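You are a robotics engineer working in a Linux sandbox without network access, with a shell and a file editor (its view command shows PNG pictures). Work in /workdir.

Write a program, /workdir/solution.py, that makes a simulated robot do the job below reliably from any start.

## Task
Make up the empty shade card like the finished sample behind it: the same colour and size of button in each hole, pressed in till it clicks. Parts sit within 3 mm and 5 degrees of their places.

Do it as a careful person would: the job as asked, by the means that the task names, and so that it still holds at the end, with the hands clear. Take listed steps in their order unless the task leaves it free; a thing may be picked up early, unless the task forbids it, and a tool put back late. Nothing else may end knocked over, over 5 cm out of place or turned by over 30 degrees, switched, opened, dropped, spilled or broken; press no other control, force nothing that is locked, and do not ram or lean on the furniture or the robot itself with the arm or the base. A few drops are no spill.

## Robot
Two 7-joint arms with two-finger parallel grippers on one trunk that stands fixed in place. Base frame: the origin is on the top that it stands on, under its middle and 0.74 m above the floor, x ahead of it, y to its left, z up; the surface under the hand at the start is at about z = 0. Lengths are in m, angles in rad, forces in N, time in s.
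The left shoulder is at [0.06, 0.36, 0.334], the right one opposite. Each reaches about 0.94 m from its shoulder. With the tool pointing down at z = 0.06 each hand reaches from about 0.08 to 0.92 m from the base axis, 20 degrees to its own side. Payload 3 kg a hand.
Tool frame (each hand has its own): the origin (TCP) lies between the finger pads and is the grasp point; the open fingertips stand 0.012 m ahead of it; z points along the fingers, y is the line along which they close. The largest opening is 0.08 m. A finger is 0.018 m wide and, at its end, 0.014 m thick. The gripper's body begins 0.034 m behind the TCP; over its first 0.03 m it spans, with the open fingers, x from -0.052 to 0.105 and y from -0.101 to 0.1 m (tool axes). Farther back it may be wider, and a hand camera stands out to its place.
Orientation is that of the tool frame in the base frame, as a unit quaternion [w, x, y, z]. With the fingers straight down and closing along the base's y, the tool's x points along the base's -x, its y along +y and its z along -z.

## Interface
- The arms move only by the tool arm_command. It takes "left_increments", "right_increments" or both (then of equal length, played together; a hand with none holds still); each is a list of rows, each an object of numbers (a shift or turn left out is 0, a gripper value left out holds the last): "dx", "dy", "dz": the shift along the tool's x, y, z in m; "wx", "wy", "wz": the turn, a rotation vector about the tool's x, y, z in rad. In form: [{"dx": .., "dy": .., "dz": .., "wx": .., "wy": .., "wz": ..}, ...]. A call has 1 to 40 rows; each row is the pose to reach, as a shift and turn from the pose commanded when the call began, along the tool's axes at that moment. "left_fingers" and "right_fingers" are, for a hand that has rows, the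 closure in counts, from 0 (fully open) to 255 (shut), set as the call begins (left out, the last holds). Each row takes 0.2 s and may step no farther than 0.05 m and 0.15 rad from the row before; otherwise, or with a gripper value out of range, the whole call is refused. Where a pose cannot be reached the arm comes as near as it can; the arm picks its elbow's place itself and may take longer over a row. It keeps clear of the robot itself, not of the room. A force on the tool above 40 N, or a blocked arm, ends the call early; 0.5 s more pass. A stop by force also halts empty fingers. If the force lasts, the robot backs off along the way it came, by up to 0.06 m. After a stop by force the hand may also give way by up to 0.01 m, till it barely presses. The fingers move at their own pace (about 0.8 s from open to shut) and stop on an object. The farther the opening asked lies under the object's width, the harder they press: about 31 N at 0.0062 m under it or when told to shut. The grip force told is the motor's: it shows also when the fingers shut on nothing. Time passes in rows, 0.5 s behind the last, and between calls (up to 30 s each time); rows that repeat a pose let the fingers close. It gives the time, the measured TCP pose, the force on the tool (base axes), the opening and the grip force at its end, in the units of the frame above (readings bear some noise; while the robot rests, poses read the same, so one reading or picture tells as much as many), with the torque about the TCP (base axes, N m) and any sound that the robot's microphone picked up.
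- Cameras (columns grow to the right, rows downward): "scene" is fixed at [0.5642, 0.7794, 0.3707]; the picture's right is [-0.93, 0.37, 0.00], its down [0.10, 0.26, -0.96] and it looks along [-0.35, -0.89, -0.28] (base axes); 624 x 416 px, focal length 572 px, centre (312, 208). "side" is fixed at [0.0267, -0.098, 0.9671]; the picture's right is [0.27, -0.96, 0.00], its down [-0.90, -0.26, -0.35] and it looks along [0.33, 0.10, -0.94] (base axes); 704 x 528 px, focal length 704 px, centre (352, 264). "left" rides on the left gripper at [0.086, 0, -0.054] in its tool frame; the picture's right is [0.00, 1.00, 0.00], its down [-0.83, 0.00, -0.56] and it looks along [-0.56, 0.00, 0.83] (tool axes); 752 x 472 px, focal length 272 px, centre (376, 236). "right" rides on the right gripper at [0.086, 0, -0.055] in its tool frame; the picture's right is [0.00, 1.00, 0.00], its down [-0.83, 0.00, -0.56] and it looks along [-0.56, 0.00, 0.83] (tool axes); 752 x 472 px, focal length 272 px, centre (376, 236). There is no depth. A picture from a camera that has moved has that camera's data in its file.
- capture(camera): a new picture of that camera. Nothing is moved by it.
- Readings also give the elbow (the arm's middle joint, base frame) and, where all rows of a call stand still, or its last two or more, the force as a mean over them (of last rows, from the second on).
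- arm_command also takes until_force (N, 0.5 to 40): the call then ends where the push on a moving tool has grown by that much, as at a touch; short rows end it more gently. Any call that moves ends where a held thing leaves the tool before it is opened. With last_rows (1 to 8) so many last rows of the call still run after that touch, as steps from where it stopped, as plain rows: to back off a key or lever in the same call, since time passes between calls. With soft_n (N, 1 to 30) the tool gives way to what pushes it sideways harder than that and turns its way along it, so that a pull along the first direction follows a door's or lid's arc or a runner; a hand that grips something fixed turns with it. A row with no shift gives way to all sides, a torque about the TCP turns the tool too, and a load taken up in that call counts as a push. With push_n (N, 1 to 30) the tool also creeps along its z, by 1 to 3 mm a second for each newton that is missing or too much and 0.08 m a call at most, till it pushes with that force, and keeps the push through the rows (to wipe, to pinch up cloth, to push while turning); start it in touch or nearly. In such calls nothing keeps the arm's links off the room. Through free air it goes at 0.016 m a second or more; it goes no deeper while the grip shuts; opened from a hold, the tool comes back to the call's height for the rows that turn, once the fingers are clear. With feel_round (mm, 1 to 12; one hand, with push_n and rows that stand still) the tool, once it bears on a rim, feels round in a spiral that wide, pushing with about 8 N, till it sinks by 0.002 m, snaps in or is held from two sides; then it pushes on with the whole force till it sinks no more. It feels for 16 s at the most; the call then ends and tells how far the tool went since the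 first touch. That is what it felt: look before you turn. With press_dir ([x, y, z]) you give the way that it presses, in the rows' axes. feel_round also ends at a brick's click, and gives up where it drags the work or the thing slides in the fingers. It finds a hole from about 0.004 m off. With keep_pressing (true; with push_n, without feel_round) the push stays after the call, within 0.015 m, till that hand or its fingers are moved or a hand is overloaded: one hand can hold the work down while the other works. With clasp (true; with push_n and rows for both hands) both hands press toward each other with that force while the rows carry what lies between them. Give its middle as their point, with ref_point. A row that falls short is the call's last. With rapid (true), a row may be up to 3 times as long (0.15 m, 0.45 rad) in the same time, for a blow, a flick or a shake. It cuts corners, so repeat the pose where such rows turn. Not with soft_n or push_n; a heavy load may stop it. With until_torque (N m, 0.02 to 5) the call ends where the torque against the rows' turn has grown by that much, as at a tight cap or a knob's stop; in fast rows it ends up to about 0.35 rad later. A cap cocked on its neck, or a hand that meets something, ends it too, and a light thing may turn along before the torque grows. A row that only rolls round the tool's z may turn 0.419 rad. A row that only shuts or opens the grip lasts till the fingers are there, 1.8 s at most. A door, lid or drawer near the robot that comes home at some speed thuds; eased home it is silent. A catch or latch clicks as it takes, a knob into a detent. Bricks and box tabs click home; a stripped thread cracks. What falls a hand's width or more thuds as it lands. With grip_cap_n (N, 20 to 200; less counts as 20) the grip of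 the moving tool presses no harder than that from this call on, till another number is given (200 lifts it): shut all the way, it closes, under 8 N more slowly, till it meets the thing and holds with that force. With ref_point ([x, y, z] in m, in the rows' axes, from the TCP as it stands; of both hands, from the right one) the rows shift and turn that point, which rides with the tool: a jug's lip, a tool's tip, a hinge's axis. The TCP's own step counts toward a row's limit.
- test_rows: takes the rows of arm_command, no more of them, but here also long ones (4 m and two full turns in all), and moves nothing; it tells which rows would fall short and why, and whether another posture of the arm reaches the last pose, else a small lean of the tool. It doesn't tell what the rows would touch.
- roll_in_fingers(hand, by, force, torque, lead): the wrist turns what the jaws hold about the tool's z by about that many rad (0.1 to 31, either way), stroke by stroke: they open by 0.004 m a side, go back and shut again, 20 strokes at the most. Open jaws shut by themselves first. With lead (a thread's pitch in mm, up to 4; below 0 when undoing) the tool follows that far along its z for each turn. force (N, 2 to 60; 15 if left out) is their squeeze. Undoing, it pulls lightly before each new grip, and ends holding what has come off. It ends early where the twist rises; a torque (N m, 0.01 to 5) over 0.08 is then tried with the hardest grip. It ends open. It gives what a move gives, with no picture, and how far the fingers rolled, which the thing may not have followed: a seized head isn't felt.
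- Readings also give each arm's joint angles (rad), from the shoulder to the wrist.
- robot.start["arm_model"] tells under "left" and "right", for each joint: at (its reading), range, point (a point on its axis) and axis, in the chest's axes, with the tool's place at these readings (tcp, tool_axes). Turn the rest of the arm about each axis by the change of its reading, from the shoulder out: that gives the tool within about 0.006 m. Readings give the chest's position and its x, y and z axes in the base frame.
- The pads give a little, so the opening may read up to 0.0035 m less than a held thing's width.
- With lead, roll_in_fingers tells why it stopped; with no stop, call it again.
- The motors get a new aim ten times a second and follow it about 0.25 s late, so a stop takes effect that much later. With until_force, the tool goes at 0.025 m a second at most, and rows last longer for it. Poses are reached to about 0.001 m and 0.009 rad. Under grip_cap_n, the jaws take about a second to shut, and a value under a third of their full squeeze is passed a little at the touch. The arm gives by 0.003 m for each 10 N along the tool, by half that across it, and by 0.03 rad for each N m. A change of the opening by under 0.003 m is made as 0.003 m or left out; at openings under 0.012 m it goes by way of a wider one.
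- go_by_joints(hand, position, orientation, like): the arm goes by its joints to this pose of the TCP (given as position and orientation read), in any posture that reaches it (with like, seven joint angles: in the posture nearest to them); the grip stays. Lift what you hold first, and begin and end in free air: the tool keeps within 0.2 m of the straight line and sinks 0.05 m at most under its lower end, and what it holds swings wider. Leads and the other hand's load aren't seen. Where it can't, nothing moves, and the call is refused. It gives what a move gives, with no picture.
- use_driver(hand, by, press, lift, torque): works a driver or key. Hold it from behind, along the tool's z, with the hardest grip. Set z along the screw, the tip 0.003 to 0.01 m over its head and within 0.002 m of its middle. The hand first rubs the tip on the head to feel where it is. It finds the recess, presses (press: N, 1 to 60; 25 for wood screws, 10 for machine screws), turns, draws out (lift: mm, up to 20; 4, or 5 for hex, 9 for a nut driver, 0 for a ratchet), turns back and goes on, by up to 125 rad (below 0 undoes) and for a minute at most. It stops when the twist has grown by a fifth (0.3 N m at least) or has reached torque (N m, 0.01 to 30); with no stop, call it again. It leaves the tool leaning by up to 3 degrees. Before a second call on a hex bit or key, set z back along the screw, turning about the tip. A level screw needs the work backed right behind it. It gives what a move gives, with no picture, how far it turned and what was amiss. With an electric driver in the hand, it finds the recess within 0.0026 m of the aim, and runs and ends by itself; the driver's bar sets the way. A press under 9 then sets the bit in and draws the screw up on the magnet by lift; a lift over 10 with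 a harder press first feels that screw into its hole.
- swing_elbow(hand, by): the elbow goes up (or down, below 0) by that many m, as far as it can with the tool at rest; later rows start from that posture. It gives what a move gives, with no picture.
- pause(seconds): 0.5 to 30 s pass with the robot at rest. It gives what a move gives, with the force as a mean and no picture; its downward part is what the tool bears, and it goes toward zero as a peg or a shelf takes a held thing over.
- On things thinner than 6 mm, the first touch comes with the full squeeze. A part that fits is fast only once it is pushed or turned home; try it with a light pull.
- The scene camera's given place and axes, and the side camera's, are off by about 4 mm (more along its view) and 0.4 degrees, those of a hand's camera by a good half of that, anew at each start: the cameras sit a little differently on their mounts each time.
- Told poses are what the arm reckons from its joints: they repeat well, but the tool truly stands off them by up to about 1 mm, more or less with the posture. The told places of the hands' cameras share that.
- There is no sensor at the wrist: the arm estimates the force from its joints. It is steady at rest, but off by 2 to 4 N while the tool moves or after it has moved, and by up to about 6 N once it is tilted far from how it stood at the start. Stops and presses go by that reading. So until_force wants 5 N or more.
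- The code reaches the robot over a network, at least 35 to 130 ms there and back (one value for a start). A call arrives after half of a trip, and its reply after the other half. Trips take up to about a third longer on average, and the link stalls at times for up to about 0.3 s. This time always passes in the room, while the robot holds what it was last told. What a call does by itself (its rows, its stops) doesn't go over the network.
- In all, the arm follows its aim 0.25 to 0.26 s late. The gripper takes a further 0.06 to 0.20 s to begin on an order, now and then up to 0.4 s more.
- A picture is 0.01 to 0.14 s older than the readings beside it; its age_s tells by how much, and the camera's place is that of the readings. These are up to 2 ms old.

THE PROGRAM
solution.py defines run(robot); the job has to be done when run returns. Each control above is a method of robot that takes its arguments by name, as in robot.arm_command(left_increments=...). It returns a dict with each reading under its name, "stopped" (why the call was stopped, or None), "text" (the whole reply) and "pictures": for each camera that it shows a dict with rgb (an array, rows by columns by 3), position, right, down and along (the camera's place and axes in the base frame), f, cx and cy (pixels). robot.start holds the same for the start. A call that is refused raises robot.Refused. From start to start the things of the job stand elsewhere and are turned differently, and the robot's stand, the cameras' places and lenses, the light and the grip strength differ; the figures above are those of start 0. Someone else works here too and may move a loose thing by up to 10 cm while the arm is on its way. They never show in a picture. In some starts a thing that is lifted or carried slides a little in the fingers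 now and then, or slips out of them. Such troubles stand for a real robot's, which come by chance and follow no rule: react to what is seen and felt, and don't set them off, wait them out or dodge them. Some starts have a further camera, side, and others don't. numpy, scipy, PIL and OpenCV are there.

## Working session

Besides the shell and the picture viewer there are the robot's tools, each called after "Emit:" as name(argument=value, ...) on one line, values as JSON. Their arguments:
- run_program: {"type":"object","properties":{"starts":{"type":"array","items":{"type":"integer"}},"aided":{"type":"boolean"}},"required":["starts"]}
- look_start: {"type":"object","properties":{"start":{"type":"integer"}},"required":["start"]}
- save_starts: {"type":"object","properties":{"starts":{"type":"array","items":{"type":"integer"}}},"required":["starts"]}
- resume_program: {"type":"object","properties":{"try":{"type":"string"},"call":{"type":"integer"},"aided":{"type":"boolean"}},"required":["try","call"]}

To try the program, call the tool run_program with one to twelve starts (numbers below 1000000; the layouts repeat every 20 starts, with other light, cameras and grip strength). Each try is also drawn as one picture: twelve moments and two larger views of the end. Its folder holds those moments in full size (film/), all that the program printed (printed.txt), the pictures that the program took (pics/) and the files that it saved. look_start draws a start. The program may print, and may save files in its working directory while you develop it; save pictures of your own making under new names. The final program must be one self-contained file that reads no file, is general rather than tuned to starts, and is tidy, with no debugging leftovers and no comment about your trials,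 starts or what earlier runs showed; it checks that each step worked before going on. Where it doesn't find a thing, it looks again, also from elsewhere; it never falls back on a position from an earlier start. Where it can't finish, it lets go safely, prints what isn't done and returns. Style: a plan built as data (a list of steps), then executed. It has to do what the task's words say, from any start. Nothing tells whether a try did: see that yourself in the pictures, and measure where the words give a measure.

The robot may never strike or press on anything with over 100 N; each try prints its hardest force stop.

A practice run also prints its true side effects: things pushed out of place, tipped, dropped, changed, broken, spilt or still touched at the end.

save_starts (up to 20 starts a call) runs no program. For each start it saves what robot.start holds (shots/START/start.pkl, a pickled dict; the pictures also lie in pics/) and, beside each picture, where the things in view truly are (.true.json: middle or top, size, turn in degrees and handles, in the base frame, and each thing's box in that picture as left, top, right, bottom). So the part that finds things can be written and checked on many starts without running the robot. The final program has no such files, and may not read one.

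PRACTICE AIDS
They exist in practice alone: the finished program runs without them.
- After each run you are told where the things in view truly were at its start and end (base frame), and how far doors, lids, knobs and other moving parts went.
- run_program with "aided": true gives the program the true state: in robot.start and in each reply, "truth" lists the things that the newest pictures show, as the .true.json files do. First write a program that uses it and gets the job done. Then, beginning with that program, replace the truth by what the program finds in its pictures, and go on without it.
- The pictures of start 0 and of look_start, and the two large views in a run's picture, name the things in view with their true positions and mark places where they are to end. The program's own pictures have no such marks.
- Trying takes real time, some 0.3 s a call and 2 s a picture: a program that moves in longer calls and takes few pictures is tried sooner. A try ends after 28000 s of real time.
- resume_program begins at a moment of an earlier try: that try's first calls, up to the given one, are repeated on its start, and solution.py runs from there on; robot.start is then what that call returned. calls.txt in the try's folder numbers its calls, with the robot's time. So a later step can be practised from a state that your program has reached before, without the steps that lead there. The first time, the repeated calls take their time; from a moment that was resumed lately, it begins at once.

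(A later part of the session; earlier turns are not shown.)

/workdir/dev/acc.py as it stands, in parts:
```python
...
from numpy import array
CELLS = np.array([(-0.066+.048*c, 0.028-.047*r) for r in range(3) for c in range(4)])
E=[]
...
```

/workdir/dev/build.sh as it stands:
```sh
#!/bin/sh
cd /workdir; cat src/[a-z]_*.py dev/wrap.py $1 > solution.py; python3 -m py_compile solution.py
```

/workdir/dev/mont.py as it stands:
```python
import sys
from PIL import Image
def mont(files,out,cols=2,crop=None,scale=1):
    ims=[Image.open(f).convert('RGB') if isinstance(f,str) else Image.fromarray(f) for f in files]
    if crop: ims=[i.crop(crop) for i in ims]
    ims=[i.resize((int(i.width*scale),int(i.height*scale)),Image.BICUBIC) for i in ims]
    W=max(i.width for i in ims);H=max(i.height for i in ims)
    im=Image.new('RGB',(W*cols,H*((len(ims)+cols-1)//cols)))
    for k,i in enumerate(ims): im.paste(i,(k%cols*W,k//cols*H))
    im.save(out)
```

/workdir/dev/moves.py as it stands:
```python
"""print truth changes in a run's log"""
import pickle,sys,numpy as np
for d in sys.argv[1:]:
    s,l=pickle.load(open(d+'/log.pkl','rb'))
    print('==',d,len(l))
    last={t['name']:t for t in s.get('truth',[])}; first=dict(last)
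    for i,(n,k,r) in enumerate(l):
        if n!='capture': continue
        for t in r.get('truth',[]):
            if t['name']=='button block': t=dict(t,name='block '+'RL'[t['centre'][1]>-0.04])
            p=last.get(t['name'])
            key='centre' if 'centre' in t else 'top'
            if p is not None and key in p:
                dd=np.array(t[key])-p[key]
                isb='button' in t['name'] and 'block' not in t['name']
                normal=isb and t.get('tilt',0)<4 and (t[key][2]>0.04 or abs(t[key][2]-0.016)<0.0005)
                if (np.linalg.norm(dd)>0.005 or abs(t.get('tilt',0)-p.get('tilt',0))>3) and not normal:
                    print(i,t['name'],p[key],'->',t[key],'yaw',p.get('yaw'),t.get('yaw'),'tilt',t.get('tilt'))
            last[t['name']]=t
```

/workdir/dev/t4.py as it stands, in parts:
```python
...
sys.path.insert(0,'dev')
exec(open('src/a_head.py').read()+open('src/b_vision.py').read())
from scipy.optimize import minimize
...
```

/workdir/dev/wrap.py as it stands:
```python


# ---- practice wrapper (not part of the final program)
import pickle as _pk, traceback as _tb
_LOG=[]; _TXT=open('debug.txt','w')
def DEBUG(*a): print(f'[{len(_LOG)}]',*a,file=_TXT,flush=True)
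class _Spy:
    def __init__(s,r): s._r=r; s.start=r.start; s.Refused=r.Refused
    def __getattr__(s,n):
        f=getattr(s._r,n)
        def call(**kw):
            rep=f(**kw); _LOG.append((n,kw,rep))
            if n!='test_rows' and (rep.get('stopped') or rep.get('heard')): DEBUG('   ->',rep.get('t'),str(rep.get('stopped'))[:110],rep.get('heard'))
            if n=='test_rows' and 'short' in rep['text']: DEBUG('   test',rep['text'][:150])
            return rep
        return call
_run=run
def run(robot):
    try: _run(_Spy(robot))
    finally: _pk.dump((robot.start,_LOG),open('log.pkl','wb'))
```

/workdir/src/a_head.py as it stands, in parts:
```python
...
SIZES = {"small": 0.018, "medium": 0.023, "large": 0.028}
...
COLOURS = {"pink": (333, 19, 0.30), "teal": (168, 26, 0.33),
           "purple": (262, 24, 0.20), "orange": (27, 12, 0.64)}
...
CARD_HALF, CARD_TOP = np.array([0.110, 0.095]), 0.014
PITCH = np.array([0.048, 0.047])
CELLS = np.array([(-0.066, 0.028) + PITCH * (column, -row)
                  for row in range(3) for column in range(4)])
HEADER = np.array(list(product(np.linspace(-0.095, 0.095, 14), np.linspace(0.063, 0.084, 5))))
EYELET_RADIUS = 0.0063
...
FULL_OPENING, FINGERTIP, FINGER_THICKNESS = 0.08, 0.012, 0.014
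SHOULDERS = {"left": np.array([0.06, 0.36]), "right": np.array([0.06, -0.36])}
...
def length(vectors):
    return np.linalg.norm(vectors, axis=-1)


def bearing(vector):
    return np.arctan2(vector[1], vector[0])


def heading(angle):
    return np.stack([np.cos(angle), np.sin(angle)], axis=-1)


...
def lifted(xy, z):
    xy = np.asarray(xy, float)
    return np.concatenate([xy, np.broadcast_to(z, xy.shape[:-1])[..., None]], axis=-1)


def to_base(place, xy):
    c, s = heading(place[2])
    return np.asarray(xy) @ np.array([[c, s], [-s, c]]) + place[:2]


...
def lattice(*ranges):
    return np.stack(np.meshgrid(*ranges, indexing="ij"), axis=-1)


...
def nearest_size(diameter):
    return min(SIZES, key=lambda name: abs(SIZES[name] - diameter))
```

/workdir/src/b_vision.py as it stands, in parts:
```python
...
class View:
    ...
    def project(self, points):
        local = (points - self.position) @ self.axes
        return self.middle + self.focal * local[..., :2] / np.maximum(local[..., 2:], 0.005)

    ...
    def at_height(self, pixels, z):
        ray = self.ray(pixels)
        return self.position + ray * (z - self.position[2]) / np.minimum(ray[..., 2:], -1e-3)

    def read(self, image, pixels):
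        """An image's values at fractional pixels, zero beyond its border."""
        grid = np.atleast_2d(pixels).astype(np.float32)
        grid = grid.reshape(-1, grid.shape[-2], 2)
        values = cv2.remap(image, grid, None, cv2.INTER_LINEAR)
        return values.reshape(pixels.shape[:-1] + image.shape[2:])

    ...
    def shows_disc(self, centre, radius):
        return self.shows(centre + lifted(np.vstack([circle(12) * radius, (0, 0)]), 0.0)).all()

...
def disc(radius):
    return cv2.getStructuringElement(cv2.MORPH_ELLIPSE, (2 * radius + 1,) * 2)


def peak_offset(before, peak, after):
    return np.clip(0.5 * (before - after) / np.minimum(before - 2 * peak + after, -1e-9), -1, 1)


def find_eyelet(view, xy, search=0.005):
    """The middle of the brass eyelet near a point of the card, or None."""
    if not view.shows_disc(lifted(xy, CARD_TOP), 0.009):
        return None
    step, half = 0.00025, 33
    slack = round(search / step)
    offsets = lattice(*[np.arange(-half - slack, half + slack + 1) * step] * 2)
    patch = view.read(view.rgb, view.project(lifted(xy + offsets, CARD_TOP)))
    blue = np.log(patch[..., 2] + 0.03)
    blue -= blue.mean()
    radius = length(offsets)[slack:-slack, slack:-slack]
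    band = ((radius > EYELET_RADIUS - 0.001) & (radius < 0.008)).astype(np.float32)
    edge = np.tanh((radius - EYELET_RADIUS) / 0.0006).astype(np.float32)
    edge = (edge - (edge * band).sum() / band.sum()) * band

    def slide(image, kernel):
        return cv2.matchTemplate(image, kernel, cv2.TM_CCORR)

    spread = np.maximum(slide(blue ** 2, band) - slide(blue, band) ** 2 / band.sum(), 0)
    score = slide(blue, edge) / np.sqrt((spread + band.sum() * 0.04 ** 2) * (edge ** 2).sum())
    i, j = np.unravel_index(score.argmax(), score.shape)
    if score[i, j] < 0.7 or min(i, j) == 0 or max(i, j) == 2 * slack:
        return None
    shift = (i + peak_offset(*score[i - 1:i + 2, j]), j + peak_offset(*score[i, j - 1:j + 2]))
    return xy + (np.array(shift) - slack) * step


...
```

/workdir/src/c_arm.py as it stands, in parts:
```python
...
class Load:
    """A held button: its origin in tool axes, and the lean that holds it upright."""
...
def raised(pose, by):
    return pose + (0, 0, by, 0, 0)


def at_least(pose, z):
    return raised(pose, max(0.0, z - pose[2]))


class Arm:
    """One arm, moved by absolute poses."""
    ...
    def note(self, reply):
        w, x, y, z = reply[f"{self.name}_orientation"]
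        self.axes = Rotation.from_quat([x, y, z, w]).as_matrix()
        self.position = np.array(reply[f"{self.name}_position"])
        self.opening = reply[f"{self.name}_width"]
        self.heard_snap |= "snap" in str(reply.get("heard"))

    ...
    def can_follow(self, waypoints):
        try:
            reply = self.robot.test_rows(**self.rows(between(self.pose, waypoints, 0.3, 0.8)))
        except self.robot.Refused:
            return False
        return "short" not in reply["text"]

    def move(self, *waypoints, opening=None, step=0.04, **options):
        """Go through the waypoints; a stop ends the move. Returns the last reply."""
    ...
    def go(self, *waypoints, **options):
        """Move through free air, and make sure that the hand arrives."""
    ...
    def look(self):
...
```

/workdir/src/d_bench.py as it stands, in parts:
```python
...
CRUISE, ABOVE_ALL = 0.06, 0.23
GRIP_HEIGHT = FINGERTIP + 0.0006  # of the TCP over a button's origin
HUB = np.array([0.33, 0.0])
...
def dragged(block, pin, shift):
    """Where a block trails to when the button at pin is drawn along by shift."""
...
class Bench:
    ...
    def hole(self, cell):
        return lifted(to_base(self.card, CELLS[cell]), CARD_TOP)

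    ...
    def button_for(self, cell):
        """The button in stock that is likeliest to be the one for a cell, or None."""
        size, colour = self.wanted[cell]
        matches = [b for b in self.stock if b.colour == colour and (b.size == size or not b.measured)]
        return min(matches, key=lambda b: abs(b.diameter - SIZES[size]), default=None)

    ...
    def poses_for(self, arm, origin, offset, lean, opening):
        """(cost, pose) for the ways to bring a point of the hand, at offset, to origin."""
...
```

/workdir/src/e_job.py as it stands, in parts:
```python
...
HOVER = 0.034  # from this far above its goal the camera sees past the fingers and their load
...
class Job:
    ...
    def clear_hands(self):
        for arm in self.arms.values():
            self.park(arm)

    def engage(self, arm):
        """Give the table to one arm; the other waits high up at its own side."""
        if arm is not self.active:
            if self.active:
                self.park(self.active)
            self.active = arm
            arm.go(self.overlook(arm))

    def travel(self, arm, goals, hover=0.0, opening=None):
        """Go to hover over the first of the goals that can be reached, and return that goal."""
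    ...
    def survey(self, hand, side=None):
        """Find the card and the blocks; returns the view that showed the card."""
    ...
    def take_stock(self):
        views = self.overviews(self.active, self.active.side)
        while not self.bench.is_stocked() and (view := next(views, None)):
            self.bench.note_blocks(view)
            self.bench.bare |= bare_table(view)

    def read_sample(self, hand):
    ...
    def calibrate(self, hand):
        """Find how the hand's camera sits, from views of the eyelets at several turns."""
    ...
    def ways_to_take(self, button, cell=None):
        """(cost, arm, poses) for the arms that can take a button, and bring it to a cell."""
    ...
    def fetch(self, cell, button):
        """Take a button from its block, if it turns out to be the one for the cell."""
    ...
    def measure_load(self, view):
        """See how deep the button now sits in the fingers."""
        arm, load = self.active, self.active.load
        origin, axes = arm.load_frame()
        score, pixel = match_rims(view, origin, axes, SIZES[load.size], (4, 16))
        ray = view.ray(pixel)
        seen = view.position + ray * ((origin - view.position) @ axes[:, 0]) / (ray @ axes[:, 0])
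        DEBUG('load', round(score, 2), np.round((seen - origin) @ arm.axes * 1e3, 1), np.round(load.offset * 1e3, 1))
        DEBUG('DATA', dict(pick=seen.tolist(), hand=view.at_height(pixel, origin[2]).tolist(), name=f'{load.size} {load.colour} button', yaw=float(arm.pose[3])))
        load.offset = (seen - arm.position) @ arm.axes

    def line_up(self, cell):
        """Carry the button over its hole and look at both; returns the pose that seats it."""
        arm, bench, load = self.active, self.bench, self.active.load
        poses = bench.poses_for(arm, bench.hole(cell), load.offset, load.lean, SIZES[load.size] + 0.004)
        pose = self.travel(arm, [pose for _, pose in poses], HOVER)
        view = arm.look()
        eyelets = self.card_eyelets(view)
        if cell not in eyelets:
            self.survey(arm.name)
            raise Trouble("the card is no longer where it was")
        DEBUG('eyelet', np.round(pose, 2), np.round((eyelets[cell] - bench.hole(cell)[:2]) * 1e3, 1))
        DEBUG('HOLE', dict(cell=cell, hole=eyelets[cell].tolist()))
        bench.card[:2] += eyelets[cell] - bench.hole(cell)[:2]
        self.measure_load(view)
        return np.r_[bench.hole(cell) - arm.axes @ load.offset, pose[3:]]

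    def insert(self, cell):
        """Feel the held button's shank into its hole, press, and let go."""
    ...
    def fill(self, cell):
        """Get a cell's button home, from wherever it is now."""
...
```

View /workdir/dev/a.png

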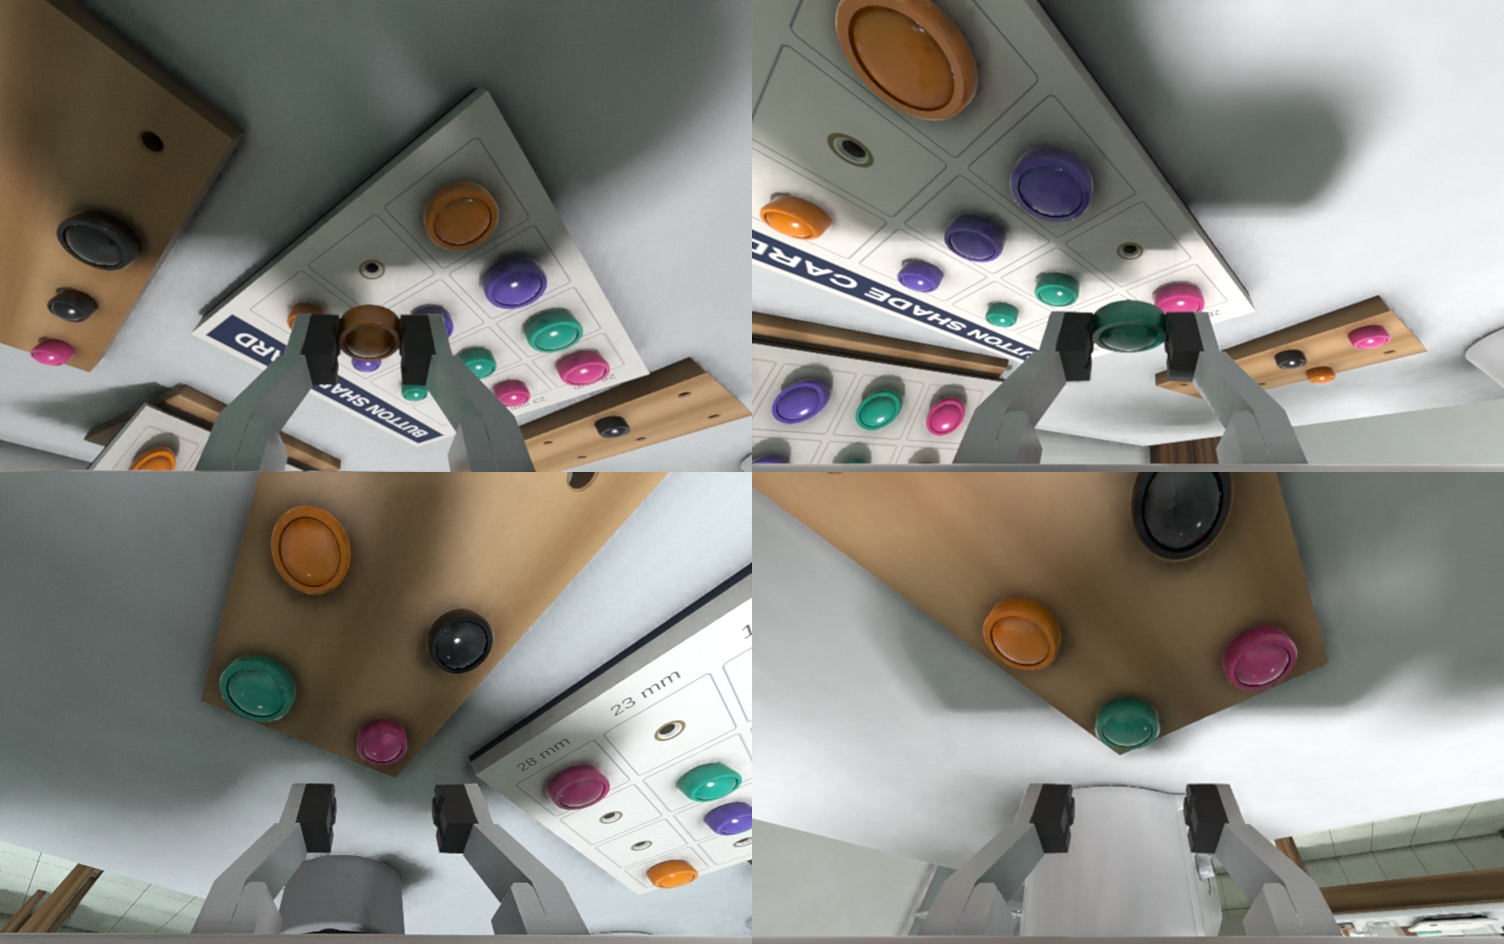

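```bash
cd /workdir && mkdir -p bak && cp -r src bak/src_v2 && sed -i 's/(-0.066, 0.028) + PITCH/(-0.066, 0.0305) + PITCH/; s/np.linspace(0.063, 0.084, 5)/np.linspace(0.065, 0.086, 5)/' src/a_head.py && sed -i 's/0.028-.047/0.0305-.047/' dev/acc.py && python3 dev/acc.py runs/010_* && cat > dev/logs.py <<'E'
import pickle,sys,glob,re,time
sys.path.insert(0,'/workdir/dev')
from mont import mont
def DEBUG(*a): pass
exec(''.join(open(f).read() for f in sorted(glob.glob('/workdir/src/[a-z]_*.py'))))
WANT={4*r+c:(z,k) for r,z in enumerate(SIZES) for c,k in enumerate(COLOURS)}
def views(d):
    """(index, arm, view, truth so far, truth now) for each hand picture of a run"""
    s,l=pickle.load(open(d+'/log.pkl','rb')); txt=open(d+'/debug.txt').read()
    mounts={h:np.array(m.split(),float)/1e3 for h,m in re.findall(r'calib (\w+) \[(.*?)\]',txt)}
    class R:
        start=s
        def capture(camera): return cur
    arms={h:Arm(R,h) for h in SHOULDERS}; T={t['name']:t for t in s.get('truth',[])}; st=s
    for i,(n,k,cur) in enumerate(l):
        if 'left_position' in cur:
            st=cur
            for a in arms.values(): a.note(cur)
        now={t['name']:t for t in cur.get('truth',[])}; T.update(now)
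        if n=='capture' and k['camera'] in arms:
            a=arms[k['camera']]; a.mount=mounts.get(a.name,np.zeros(6)); a.load=None
            if st[a.name+'_gripper_force']>10 and a.opening>.012:
                a.load=Load('pink',nearest_size(a.opening+.0014),np.array([0,0,.0135]),np.arcsin(a.axes[2,0]) if a.position[2]<.1 else 0.)
            yield i,a,a.look(),T,now
def true_card(T):
    c=T['empty shade card']; return np.r_[c['centre'][:2],np.radians(c['yaw'])]
def true_filled(T):
    h=to_base(true_card(T),CELLS)
    return {c for c in range(12) for n,t in T.items() if n.endswith('button') and t['centre'][2]<.02 and length(h[c]-t['centre'][:2])<.008}
E
cat > dev/e1.py <<'E'
exec(open('dev/logs.py').read())
def find2(view, xy, search=0.005, thr=0.0):
    step, half = 0.00025, 30
    slack = round(search / step)
    offsets = lattice(*[np.arange(-half - slack, half + slack + 1) * step] * 2)
    patch = view.read(view.rgb, view.project(lifted(xy + offsets, CARD_TOP)))
    blue = cv2.GaussianBlur(np.log(patch[..., 2] + 0.03), (0, 0), 1.2)
    slope = np.dstack(np.gradient(blue))
    slope /= (cv2.dilate(length(slope), disc(3)) + 0.015)[..., None]
    spokes = offsets[slack:-slack, slack:-slack]
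    weight = np.exp(-((length(spokes) - EYELET_RADIUS) / 0.0004) ** 2)
    rim = spokes / EYELET_RADIUS * (weight / weight.sum())[..., None]
    score = cv2.matchTemplate(slope, rim.astype(np.float32), cv2.TM_CCORR)
    i, j = np.unravel_index(score.argmax(), score.shape)
    if min(i, j) == 0 or max(i, j) == 2 * slack: return None,score.max()
    shift = (i + peak_offset(*score[i - 1:i + 2, j]), j + peak_offset(*score[i, j - 1:j + 2]))
    return xy + (np.array(shift) - slack) * step, score.max()
S=[];N=[];F=[];R1=[];R2=[];miss=0
for d in sorted(glob.glob('runs/0[01][089]_start*')):
    for i,a,v,T,now in views(d):
        if a.position[2]>.13: continue
        card=true_card(T); fl=true_filled(T); e1={};e2={}
        for c,xy in enumerate(to_base(card,CELLS)):
            p=lifted(xy,CARD_TOP)
            if not v.shows_disc(p,.009) or length(p-v.position)>.17: continue
            q,s=find2(v,xy)
            if c in fl: F.append(s); continue
            S.append((s,d[-2:],i,c)); N.append(find2(v,xy+(.02,.015))[1])
            o=find_eyelet(v,xy)
            if o is None: miss+=1
            elif q is not None: e1[c]=o;e2[c]=q
        if len(e1)>=6:
            for e,R in((e1,R1),(e2,R2)):
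                P=np.array(list(e.values())); H,_=cv2.findHomography(CELLS[list(e)],P); R+=list(length(cv2.perspectiveTransform(CELLS[list(e)][None],H)[0]-P))
print(len(S),miss,sorted(S)[:8]); print('pos',np.percentile([s[0] for s in S],[1,5,50]),'neg',np.percentile(N,[50,99,100]),'filled',np.percentile(F,[50,99,100]))
print(np.percentile(R1,[50,90,99])*1e3,np.percentile(R2,[50,90,99])*1e3)
E
python3 dev/e1.py
```

```text
60 206 [ 1.7 -0.  -1.2 -0.2  0.2 -0.3  1.1] False
66 51 [ 0.4  0.9 -1.2  0.6 -0.2  0.6  0.8] False
66 68 [-0.4  0.7  0.1  1.  -5.6  1.  -4.8] True
66 158 [ 0.2  0.3 -1.3  0.5 -0.5  0.5  0.4] False
67 45 [-0.3 -0.8 -0.4  1.   0.1  1.   0.3] False
69 142 [-0.   0.9 -1.3  0.7  0.1  0.7  0.7] False
69 175 [ 0.4  1.3 -0.2  1.4 -5.6  1.5 -4.4] True
78 58 [-1.6 -0.9 -1.3 -0.   0.1 -0.   1.1] False
78 114 [-1.  -0.5 -1.2 -0.1 -0.8 -0.1  0.3] False
[-0.24 -0.18 -0.23  0.11 -0.45  0.1  -0.18] [0.84 0.7  0.86 0.62 0.88 0.62 0.64]
pick weight 0 [ 0.21 -0.29] [0.71 0.65]
pick weight 0.25 [ 0.16 -0.29] [0.68 0.65]
pick weight 0.5 [ 0.1  -0.29] [0.71 0.65]
pick weight 0.75 [ 0.05 -0.29] [0.79 0.65]
pick weight 1 [-0.01 -0.29] [0.92 0.65]
1225 7 [(np.float32(0.63228166), '68', 15, 8), (np.float32(0.6357821), '68', 15, 9), (np.float32(0.6452098), '66', 119, 0), (np.float32(0.64566886), '66', 80, 0), (np.float32(0.65948015), '66', 119, 1), (np.float32(0.662349), '66', 119, 5), (np.float32(0.6628324), '66', 119, 4), (np.float32(0.6639029), '66', 106, 2)]
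pos [0.68189548 0.70692232 0.72379953] neg [0.10233405 0.22512879 0.27415204] filled [0.22386397 0.43173242 0.49308127]
[0.03911006 0.12945006 0.22973925] [0.00511278 0.01388922 0.02934278]
```

```bash
cd /workdir && cat > dev/ed.py <<'E'
H,V,A,B,J=['/workdir/src/'+n for n in('a_head.py','b_vision.py','c_arm.py','d_bench.py','e_job.py')]
def sub(f,a,b):
    s=open(f).read(); assert s.count(a)==1,(f,a,s.count(a)); open(f,'w').write(s.replace(a,b))
def span(f,a,b,new):
    s=open(f).read(); assert s.count(a)==1,(f,a,s.count(a)); i=s.index(a); j=s.index(b,i+1) if b else len(s); open(f,'w').write(s[:i]+new+s[j:])
E
python3 - <<'E'
exec(open('dev/ed.py').read())
span(V,"    step, half = 0.00025, 33","    i, j = np.unravel_index",'''    step, half = 0.00025, 30
    slack = round(search / step)
    offsets = lattice(*[np.arange(-half - slack, half + slack + 1) * step] * 2)
    patch = view.read(view.rgb, view.project(lifted(xy + offsets, CARD_TOP)))
    slope = np.dstack(np.gradient(cv2.GaussianBlur(np.log(patch[..., 2] + 0.03), (0, 0), 1.2)))
    slope /= (cv2.dilate(length(slope), disc(3)) + 0.015)[..., None]
    spokes = offsets[slack:-slack, slack:-slack]
    rim = np.exp(-((length(spokes) - EYELET_RADIUS) / 0.0004) ** 2)
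    outward = spokes / EYELET_RADIUS * (rim / rim.sum())[..., None]
    score = cv2.matchTemplate(slope, outward.astype(np.float32), cv2.TM_CCORR)
''')
sub(V,"score[i, j] < 0.7","score[i, j] < 0.52")
sub(B,"FINGERTIP + 0.0006","FINGERTIP + 0.001")
span(J,"        DEBUG('load'","    def line_up",'''        DEBUG('load', round(score, 2), np.round((seen - origin) @ arm.axes * 1e3, 1), np.round(load.offset * 1e3, 1))
        DEBUG('DATA', dict(pick=seen.tolist(), hand=view.at_height(pixel, origin[2]).tolist(), name=f'{load.size} {load.colour} button', yaw=float(arm.pose[3])))
        slide = seen[2] - origin[2]
        seen = view.at_height(pixel, origin[2] + slide * (1.0 if abs(slide) > 0.002 else 0.25))
        load.offset = (seen - arm.position) @ arm.axes

''')
E
cat > dev/x_drop.py <<'E'

def _run(robot):
    rng=np.random.default_rng(int(abs(robot.start['left_position'][0])*1e4))
    job=Job(robot); b=job.bench
    job.clear_hands(); job.survey('right'); job.read_sample('right'); job.calibrate('right'); job.calibrate('left'); job.take_stock()
    def key(cell):
        button = b.button_for(cell)
        ways = button and job.ways_to_take(button, cell)
        return (ways[0][1].name if ways else 'z', -cell)
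    for n,cell in enumerate(sorted(range(12),key=key)):
        try:
            if n in (0,1,3): job.fill(cell); continue
            job.fetch(cell,b.button_for(cell)); arm=job.active; load=arm.load
            if not load: continue
            goal=raised(b.poses_for(arm,b.hole(cell),load.offset,load.lean,.03)[0][1],HOVER)
            arm.go(raised(arm.pose,.012),at_least(arm.pose,CRUISE))
            f=rng.uniform(0,.95); arm.go(arm.pose+f*(goal-arm.pose)); arm.load=None
            arm.move(goal,opening=SIZES[load.size]+.004)
            p=arm.position[:2]
            job.travel(arm,[np.r_[max(p[0],.3)+.03,p[1]*.3+.7*(arm.pose[1]),.23,0,.55]],opening=FULL_OPENING)
            name=f'{load.size} {load.colour} button'
            T={t['name']:t for t in robot.capture(camera=arm.name)['truth']}
            if name not in T: T={t['name']:t for t in robot.capture(camera='scene')['truth']}
            t=T[name]; c=np.array(t['centre']); i0=len(_LOG)
            for sw,ln in ((0.7,0.),(-0.7,0.),(0,.55)):
                yaw=bearing(c[:2]-arm.shoulder)+sw
                with suppress(Trouble):
                    job.travel(arm,[np.r_[c[:2]+heading(yaw)*.01,.075,yaw,ln]]); arm.look()
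            DEBUG('DROP',dict(name=name,first=i0,last=len(_LOG),truth=t,f=round(f,2)))
        except Trouble as e: DEBUG('TROUBLE',e)
    job.survey('right'); job.clear_hands()
E
sh dev/build.sh dev/x_drop.py
```

```text
(no output)
```

Emit:
run_program(starts=[81,84,92,93], aided=true)

```text
start 81: the program crashed; ended at 23 s after 22 calls; force stops 0; side effects: none; picture: runs/011_start81/film.png
truly, at the start (base frame, m): empty shade card middle [0.287, -0.004, 0.007], turned -79.0 degrees; large teal button middle [0.255, 0.248, 0.014], turned 91.0 degrees; medium orange button middle [0.311, 0.25, 0.014], turned 91.0 degrees; large purple button middle [0.367, 0.251, 0.014], turned 91.0 degrees; small purple button middle [0.423, 0.252, 0.014], turned 91.0 degrees; medium pink button middle [0.256, 0.19, 0.014], turned 91.0 degrees; large pink button middle [0.368, 0.193, 0.014], turned 91.0 degrees; medium purple button middle [0.424, 0.194, 0.014], turned 91.0 degrees; medium teal button middle [0.24, -0.176, 0.014], turned 87.0 degrees; small pink button middle [0.408, -0.184, 0.014], turned 87.0 degrees; small teal button middle [0.238, -0.234, 0.014], turned 87.0 degrees; large orange button middle [0.294, -0.237, 0.014], turned 87.0 degrees; small orange button middle [0.35, -0.239, 0.014], turned 87.0 degrees; finished sample card middle [0.581, 0.061, 0.091], turned -64.0 degrees; orange button pot middle [0.455, -0.34, 0.021], turned -90.0 degrees; small black button middle [0.352, -0.181, 0.014], turned 87.0 degrees
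truly, at the end (base frame, m): empty shade card middle [0.343, -0.005, 0.007], turned -79.0 degrees; large teal button middle [0.255, 0.248, 0.014], turned 91.0 degrees; medium orange button middle [0.311, 0.25, 0.014], turned 91.0 degrees; large purple button middle [0.367, 0.251, 0.014], turned 91.0 degrees; small purple button middle [0.423, 0.252, 0.014], turned 91.0 degrees; medium pink button middle [0.256, 0.19, 0.014], turned 91.0 degrees; large pink button middle [0.368, 0.193, 0.014], turned 91.0 degrees; medium purple button middle [0.424, 0.194, 0.014], turned 91.0 degrees; medium teal button middle [0.24, -0.176, 0.014], turned 87.0 degrees; small pink button middle [0.408, -0.184, 0.014], turned 87.0 degrees; small teal button middle [0.238, -0.234, 0.014], turned 87.0 degrees; large orange button middle [0.294, -0.237, 0.014], turned 87.0 degrees; small orange button middle [0.35, -0.239, 0.014], turned 87.0 degrees; large black button middle [0.296, -0.179, 0.014], turned 87.0 degrees; small black button middle [0.352, -0.181, 0.014], turned 87.0 degrees; medium black button middle [0.312, 0.192, 0.014], turned 91.0 degrees
Traceback (most recent call last):
  File "solution.py", line 1211, in run
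    try: _run(_Spy(robot))
         ~~~~^^^^^^^^^^^^^
  File "solution.py", line 1217, in _run
    job.clear_hands(); job.survey('right'); job.read_sample('right'); job.calibrate('right'); job.calibrate('left'); job.take_stock()
                                                                      ~~~~~~~~~~~~~^^^^^^^^^
  File "solution.py", line 980, in calibrate
    raise Trouble(f"the {hand} camera's views of the card do not agree")
<run_path>.Trouble: the right camera's views of the card do not agree

start 84: the program ran to its end; ended at 243 s after 259 calls; force stops 0; side effects: none; picture: runs/011_start84/film.png
truly, at the start (base frame, m): empty shade card middle [0.353, -0.052, 0.007], turned -92.0 degrees; large teal button middle [0.223, 0.18, 0.014], turned 114.0 degrees; medium orange button middle [0.274, 0.203, 0.014], turned 114.0 degrees; large purple button middle [0.325, 0.226, 0.014], turned 114.0 degrees; small purple button middle [0.376, 0.248, 0.014], turned 114.0 degrees; medium pink button middle [0.247, 0.127, 0.014], turned 114.0 degrees; large pink button middle [0.349, 0.173, 0.014], turned 114.0 degrees; medium purple button middle [0.4, 0.196, 0.014], turned 114.0 degrees; medium teal button middle [0.314, -0.213, 0.014], turned 92.0 degrees; small pink button middle [0.482, -0.207, 0.014], turned 92.0 degrees; small teal button middle [0.317, -0.271, 0.014], turned 92.0 degrees; large orange button middle [0.372, -0.269, 0.014], turned 92.0 degrees; small orange button middle [0.428, -0.267, 0.014], turned 92.0 degrees; small black button middle [0.426, -0.209, 0.014], turned 92.0 degrees; orange button pot middle [0.455, -0.39, 0.021], turned -90.0 degrees; button block middle [0.399, -0.239, 0.006], turned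 -88.0 degrees
truly, at the end (base frame, m): empty shade card middle [0.353, -0.051, 0.007], turned -92.0 degrees; large teal button middle [0.237, 0.149, 0.02], turned 117.0 degrees; medium orange button middle [0.293, 0.093, 0.009], turned 112.0 degrees; large purple button middle [0.325, 0.225, 0.014], turned 114.0 degrees; small purple button middle [0.38, 0.018, 0.023], turned 89.0 degrees; medium pink button middle [0.288, 0.073, 0.009], turned 116.0 degrees; large pink button middle [0.339, 0.164, 0.02], turned 110.0 degrees; medium purple button middle [0.335, -0.081, 0.016], turned 82.0 degrees; medium teal button middle [0.324, -0.153, 0.022], turned 101.0 degrees; small pink button middle [0.432, -0.092, 0.023], turned 119.0 degrees; small teal button middle [0.36, -0.117, 0.023], turned 115.0 degrees; large orange button middle [0.286, -0.126, 0.017], turned 84.0 degrees; small orange button middle [0.414, -0.23, 0.021], turned 93.0 degrees

start 92: the program ran to its end; ended at 279 s after 273 calls; force stops 0; side effects: none; picture: runs/011_start92/film.png
truly, at the start (base frame, m): empty shade card middle [0.325, -0.002, 0.007], turned -74.0 degrees; large teal button middle [0.223, 0.236, 0.014], turned 111.0 degrees; medium orange button middle [0.275, 0.256, 0.014], turned 111.0 degrees; large purple button middle [0.327, 0.276, 0.014], turned 111.0 degrees; small purple button middle [0.38, 0.296, 0.014], turned 111.0 degrees; medium pink button middle [0.244, 0.182, 0.014], turned 111.0 degrees; large pink button middle [0.348, 0.222, 0.014], turned 111.0 degrees; medium purple button middle [0.4, 0.242, 0.014], turned 111.0 degrees; medium teal button middle [0.317, -0.207, 0.014], turned 98.0 degrees; small pink button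 middle [0.483, -0.182, 0.014], turned 98.0 degrees; small teal button middle [0.325, -0.264, 0.014], turned 98.0 degrees; large orange button middle [0.381, -0.256, 0.014], turned 98.0 degrees; small orange button middle [0.436, -0.248, 0.014], turned 98.0 degrees; small black button middle [0.428, -0.19, 0.014], turned 98.0 degrees; finished sample card middle [0.568, 0.011, 0.091], turned -88.0 degrees; button block middle [0.404, -0.223, 0.006], turned -82.0 degrees
truly, at the end (base frame, m): empty shade card middle [0.325, -0.002, 0.007], turned -74.0 degrees; large teal button middle [0.24, 0.103, 0.009], turned -124.0 degrees; medium orange button middle [0.306, 0.084, 0.022], turned 94.0 degrees; large purple button middle [0.271, -0.049, 0.016], turned 65.0 degrees; small purple button middle [0.375, 0.194, 0.009], turned 93.0 degrees; medium pink button middle [0.277, 0.093, 0.023], turned 99.0 degrees; large pink button middle [0.286, 0.113, 0.009], turned 92.0 degrees; medium purple button middle [0.317, -0.036, 0.016], turned 88.0 degrees; medium teal button middle [0.313, -0.149, 0.009], turned 107.0 degrees; small pink button middle [0.388, -0.019, 0.023], turned 114.0 degrees; small teal button middle [0.334, -0.152, 0.009], turned 102.0 degrees; large orange button middle [0.284, -0.095, 0.016], turned 97.0 degrees; small orange button middle [0.385, -0.098, 0.023], turned 116.0 degrees

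start 93: the program ran to its end; ended at 276 s after 272 calls; force stops 1, the hardest at 44 N; side effects: none; picture: runs/011_start93/film.png
truly, at the start (base frame, m): empty shade card middle [0.306, -0.041, 0.007], turned -78.0 degrees; large teal button middle [0.145, 0.195, 0.014], turned 100.0 degrees; medium orange button middle [0.201, 0.205, 0.014], turned 100.0 degrees; large purple button middle [0.256, 0.215, 0.014], turned 100.0 degrees; small purple button middle [0.311, 0.225, 0.014], turned 100.0 degrees; medium pink button middle [0.156, 0.138, 0.014], turned 100.0 degrees; large pink button middle [0.266, 0.158, 0.014], turned 100.0 degrees; medium purple button middle [0.321, 0.168, 0.014], turned 100.0 degrees; medium teal button middle [0.229, -0.215, 0.014], turned 91.0 degrees; small pink button middle [0.397, -0.212, 0.014], turned 91.0 degrees; small teal button middle [0.23, -0.273, 0.014], turned 91.0 degrees; large orange button middle [0.286, -0.272, 0.014], turned 91.0 degrees; small orange button middle [0.342, -0.271, 0.014], turned 91.0 degrees; orange button pot middle [0.455, -0.39, 0.021], turned -90.0 degrees; finished sample card middle [0.552, 0.024, 0.091], turned -92.0 degrees; teal button pot middle [0.37, -0.39, 0.021], turned -90.0 degrees
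truly, at the end (base frame, m): empty shade card middle [0.305, -0.041, 0.007], turned -78.0 degrees; large teal button middle [0.189, 0.137, 0.026], turned 22.0 degrees; medium orange button middle [0.295, -0.093, 0.023], turned 58.0 degrees; large purple button middle [0.249, -0.039, 0.022], turned 92.0 degrees; small purple button middle [0.316, 0.198, 0.02], turned 101.0 degrees; medium pink button middle [0.154, 0.139, 0.014], turned 100.0 degrees; large pink button middle [0.229, 0.01, 0.016], turned 81.0 degrees; medium purple button middle [0.314, 0.105, 0.009], turned 91.0 degrees; medium teal button middle [0.285, -0.027, 0.016], turned 131.0 degrees; small pink button middle [0.386, -0.173, 0.009], turned 89.0 degrees; small teal button middle [0.265, -0.177, 0.009], turned -139.0 degrees; large orange button middle [0.259, -0.131, 0.016], turned 94.0 degrees; small orange button middle [0.525, -0.365, 0.009], turned -41.0 degrees
```

```bash
cd /workdir && python3 dev/moves.py runs/011_start81; cat runs/011_start81/debug.txt; grep -h TROUBLE runs/011*/debug.txt; cat > dev/d1.py <<'E'
exec(open('dev/logs.py').read())
ims=[]
for d in sorted(glob.glob(sys.argv[1])):
    D=[eval(x.split('DROP')[1]) for x in open(d+'/debug.txt') if 'DROP' in x]
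    if not D: continue
    VS={i:(v,now) for i,a,v,T,now in views(d)}
    for x in D:
        vs=[VS[i] for i in range(x['first'],x['last']) if i in VS]
        ts=[n.get(x['name']) for v,n in vs]; t=[q for q in [x['truth']]+ts if q][-1]
        print(d[-2:],x['name'],x['f'],x['truth']['centre'],x['truth']['tilt'],'|',t['centre'],t['tilt'],len(vs))
        for v,_ in (vs+vs+vs)[:3]:
            u=np.clip(v.project(np.array(t['centre'])).astype(int),60,(690,410)); ims.append(np.ascontiguousarray(v.picture['rgb'][u[1]-60:u[1]+60,u[0]-60:u[0]+60]))
mont(ims,'dev/a.png',cols=12,scale=1.1)
E
python3 dev/d1.py 'runs/011*'
```

```text
== runs/011_start81 22
18 empty shade card [0.287, -0.004, 0.007] -> [0.343, -0.005, 0.007] yaw -79.0 -79.0 tilt 0
[22] calib right [  3.3   2.1   5.6 -21.1 -18.3  -8.4] [ 0.2977 -0.0055 -1.3782] 2.7
[46] TROUBLE the button slipped out of the fingers
[48] TROUBLE the left hand did not arrive: stopped in row 1 (left hand): the held thing left the tool; the commanded pose is now the measured one
[267] TROUBLE the right hand did not arrive: stopped in row 1 (right hand): the force on the tool passed its limit at 44 N (the readings are from after the stop); the commanded pose is now the measured one
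84 large pink button 0.07 [0.338, 0.163, 0.021] 30 | [0.338, 0.163, 0.021] 30 3
84 medium teal button 0.03 [0.324, -0.153, 0.022] 36 | [0.324, -0.153, 0.022] 36 3
84 medium pink button 0.31 [0.289, 0.075, 0.009] 0 | [0.289, 0.075, 0.009] 0 3
84 small orange button 0.16 [0.414, -0.23, 0.021] 0 | [0.414, -0.23, 0.021] 0 2
84 small purple button 0.65 [0.38, 0.018, 0.023] 0 | [0.38, 0.018, 0.023] 0 3
84 small teal button 0.65 [0.36, -0.117, 0.023] 0 | [0.36, -0.117, 0.023] 0 3
84 small pink button 0.49 [0.432, -0.092, 0.023] 0 | [0.432, -0.092, 0.023] 0 2
84 large teal button 0.13 [0.237, 0.149, 0.02] 30 | [0.237, 0.149, 0.02] 30 3
84 medium orange button 0.28 [0.293, 0.093, 0.009] 41 | [0.293, 0.093, 0.009] 41 3
92 large pink button 0.53 [0.286, 0.113, 0.009] 32 | [0.286, 0.113, 0.009] 32 3
92 medium teal button 0.26 [0.313, -0.149, 0.009] 0 | [0.313, -0.149, 0.009] 0 3
92 small orange button 0.78 [0.385, -0.098, 0.023] 0 | [0.385, -0.098, 0.023] 0 3
92 small purple button 0.23 [0.375, 0.194, 0.009] 0 | [0.375, 0.194, 0.009] 0 3
92 small teal button 0.38 [0.334, -0.152, 0.009] 0 | [0.334, -0.152, 0.009] 0 3
92 small pink button 0.61 [0.388, -0.019, 0.023] 0 | [0.388, -0.019, 0.023] 0 3
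92 large teal button 0.32 [0.24, 0.103, 0.009] 180 | [0.24, 0.103, 0.009] 180 3
92 medium orange button 0.42 [0.306, 0.084, 0.022] 36 | [0.306, 0.084, 0.022] 36 3
92 medium pink button 0.56 [0.277, 0.093, 0.023] 0 | [0.277, 0.093, 0.023] 0 3
93 medium purple button 0.23 [0.314, 0.105, 0.009] 0 | [0.314, 0.105, 0.009] 0 3
93 small orange button 0.14 [0.525, -0.365, 0.009] 90 | [0.525, -0.365, 0.009] 90 0
93 small purple button 0.05 [0.316, 0.198, 0.02] 44 | [0.316, 0.198, 0.02] 44 3
93 small teal button 0.3 [0.265, -0.177, 0.009] 180 | [0.265, -0.177, 0.009] 180 3
93 small pink button 0.13 [0.386, -0.173, 0.009] 0 | [0.386, -0.173, 0.009] 0 3
93 large purple button 0.77 [0.249, -0.039, 0.022] 30 | [0.249, -0.039, 0.022] 30 3
93 large teal button 0.22 [0.188, 0.137, 0.026] 90 | [0.188, 0.137, 0.026] 90 3
93 medium orange button 0.9 [0.295, -0.093, 0.023] 0 | [0.295, -0.093, 0.023] 0 3
```

View /workdir/dev/a.png

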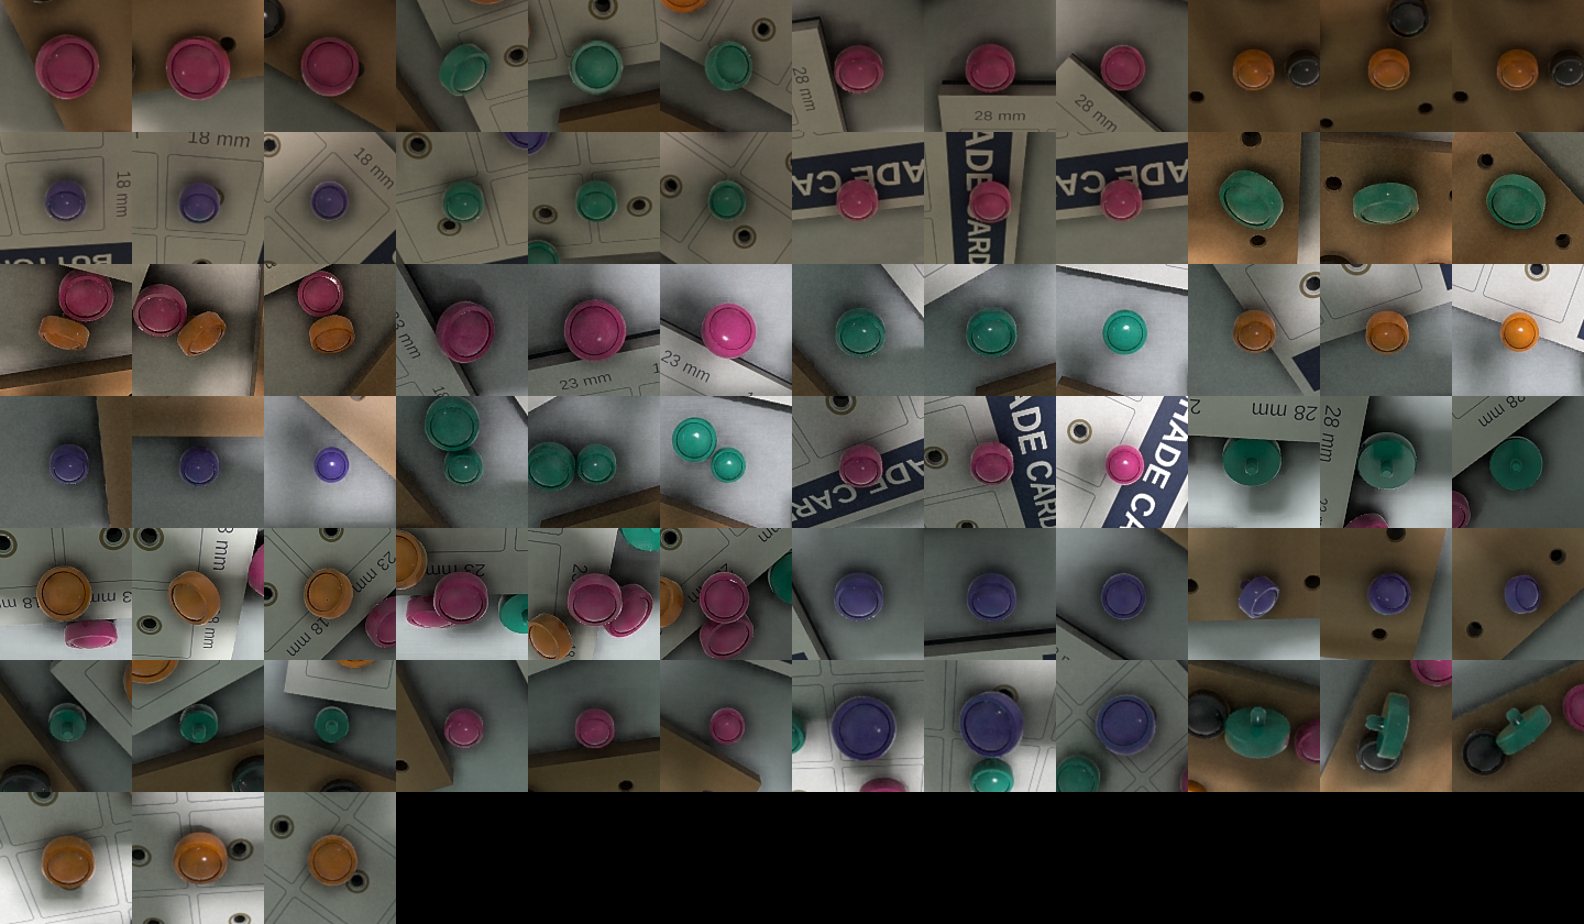

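```bash
cd /workdir
cat > dev/x_scan.py <<'E'

def _run(robot):
    job=Job(robot); job.clear_hands()
    print([j['range'] for j in robot.start['arm_model']['left']['joints']] if 'joints' in robot.start['arm_model']['left'] else list(robot.start['arm_model']['left']))
    for n in ('left','right'):
        arm=job.arms[n]; job.engage(arm); arm.go(np.array([.36,0,.2,0,0]))
        for xy in ((.33,.17),(.33,0),(.33,-.2)):
            p=np.array(xy)*(1,arm.side); rad=p-arm.shoulder
            print(n,xy,round(length(rad),2),round(bearing(rad),2))
            for lean in (-.35,0,.35,.7,1.1,1.5):
                print('%5.2f'%lean,''.join(('|' if abs(sw)<.01 else '')+'.#'[arm.can_follow([np.r_[p,.07,bearing(rad)+sw,lean],np.r_[p,.025 if lean<1 else .055,bearing(rad)+sw,lean]])] for sw in np.arange(-4,4.1,.5)))
E
sh dev/build.sh dev/x_scan.py
```

```text
(no output)
```

Emit:
run_program(starts=[84], aided=true)

```text
start 84: the program ran to its end; ended at 42 s after 621 calls; force stops 0; side effects: none; picture: runs/012_start84/film.png
truly, at the start (base frame, m): empty shade card middle [0.353, -0.052, 0.007], turned -92.0 degrees; large teal button middle [0.223, 0.18, 0.014], turned 114.0 degrees; medium orange button middle [0.274, 0.203, 0.014], turned 114.0 degrees; large purple button middle [0.325, 0.226, 0.014], turned 114.0 degrees; small purple button middle [0.376, 0.248, 0.014], turned 114.0 degrees; medium pink button middle [0.247, 0.127, 0.014], turned 114.0 degrees; large pink button middle [0.349, 0.173, 0.014], turned 114.0 degrees; medium purple button middle [0.4, 0.196, 0.014], turned 114.0 degrees; medium teal button middle [0.314, -0.213, 0.014], turned 92.0 degrees; small pink button middle [0.482, -0.207, 0.014], turned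 92.0 degrees; small teal button middle [0.317, -0.271, 0.014], turned 92.0 degrees; large orange button middle [0.372, -0.269, 0.014], turned 92.0 degrees; small orange button middle [0.428, -0.267, 0.014], turned 92.0 degrees; small black button middle [0.426, -0.209, 0.014], turned 92.0 degrees; orange button pot middle [0.455, -0.39, 0.021], turned -90.0 degrees; button block middle [0.399, -0.239, 0.006], turned -88.0 degrees
truly, at the end (base frame, m): empty shade card middle [0.353, -0.052, 0.007], turned -92.0 degrees; large teal button middle [0.223, 0.18, 0.014], turned 114.0 degrees; medium orange button middle [0.274, 0.203, 0.014], turned 114.0 degrees; large purple button middle [0.325, 0.226, 0.014], turned 114.0 degrees; small purple button middle [0.376, 0.248, 0.014], turned 114.0 degrees; medium pink button middle [0.247, 0.127, 0.014], turned 114.0 degrees; large pink button middle [0.349, 0.173, 0.014], turned 114.0 degrees; medium purple button middle [0.4, 0.196, 0.014], turned 114.0 degrees; medium teal button middle [0.314, -0.213, 0.014], turned 92.0 degrees; small pink button middle [0.482, -0.207, 0.014], turned 92.0 degrees; small teal button middle [0.317, -0.271, 0.014], turned 92.0 degrees; large orange button middle [0.372, -0.269, 0.014], turned 92.0 degrees; small orange button middle [0.428, -0.267, 0.014], turned 92.0 degrees; medium black button middle [0.298, 0.15, 0.014], turned 114.0 degrees; finished sample card middle [0.57, 0.009, 0.091], turned -78.0 degrees; button block middle [0.311, 0.188, 0.006], turned -66.0 degrees
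['at', 'range', 'point', 'axis', 'slides', 'tcp', 'tool_axes']
left (0.33, 0.17) 0.33 -0.61
-0.35 ...#####|######...
 0.00 ...#####|#######..
 0.35 ########|########.
 0.70 ##.#####|#######.#
 1.10 ...#####|######...
 1.50 ...#####|######...
left (0.33, 0) 0.45 -0.93
-0.35 ....####|######...
 0.00 ....####|######...
 0.35 ...#####|########.
 0.70 ###.####|#######..
 1.10 ....####|######...
 1.50 ...#####|########.
left (0.33, -0.2) 0.62 -1.12
-0.35 ....####|#####....
 0.00 ....####|######...
 0.35 ....####|#######..
 0.70 .#..####|#########
 1.10 ....#...|..####...
 1.50 ........|...####..
right (0.33, 0.17) 0.33 0.61
-0.35 ...#####|######...
 0.00 ..######|######...
 0.35 .#######|#########
 0.70 #.######|######.##
 1.10 ...#####|######...
 1.50 ...#####|######...
right (0.33, 0) 0.45 0.93
-0.35 ...#####|#####....
 0.00 ...#####|#####....
 0.35 .#######|######...
 0.70 ..######|#####.###
 1.10 ...#####|#####....
 1.50 .#######|######...
right (0.33, -0.2) 0.62 1.12
-0.35 ....####|#####....
 0.00 ...#####|#####....
 0.35 ..######|#####....
 0.70 ########|#####..#.
 1.10 ..#####.|....#....
 1.50 ..####..|.........
```

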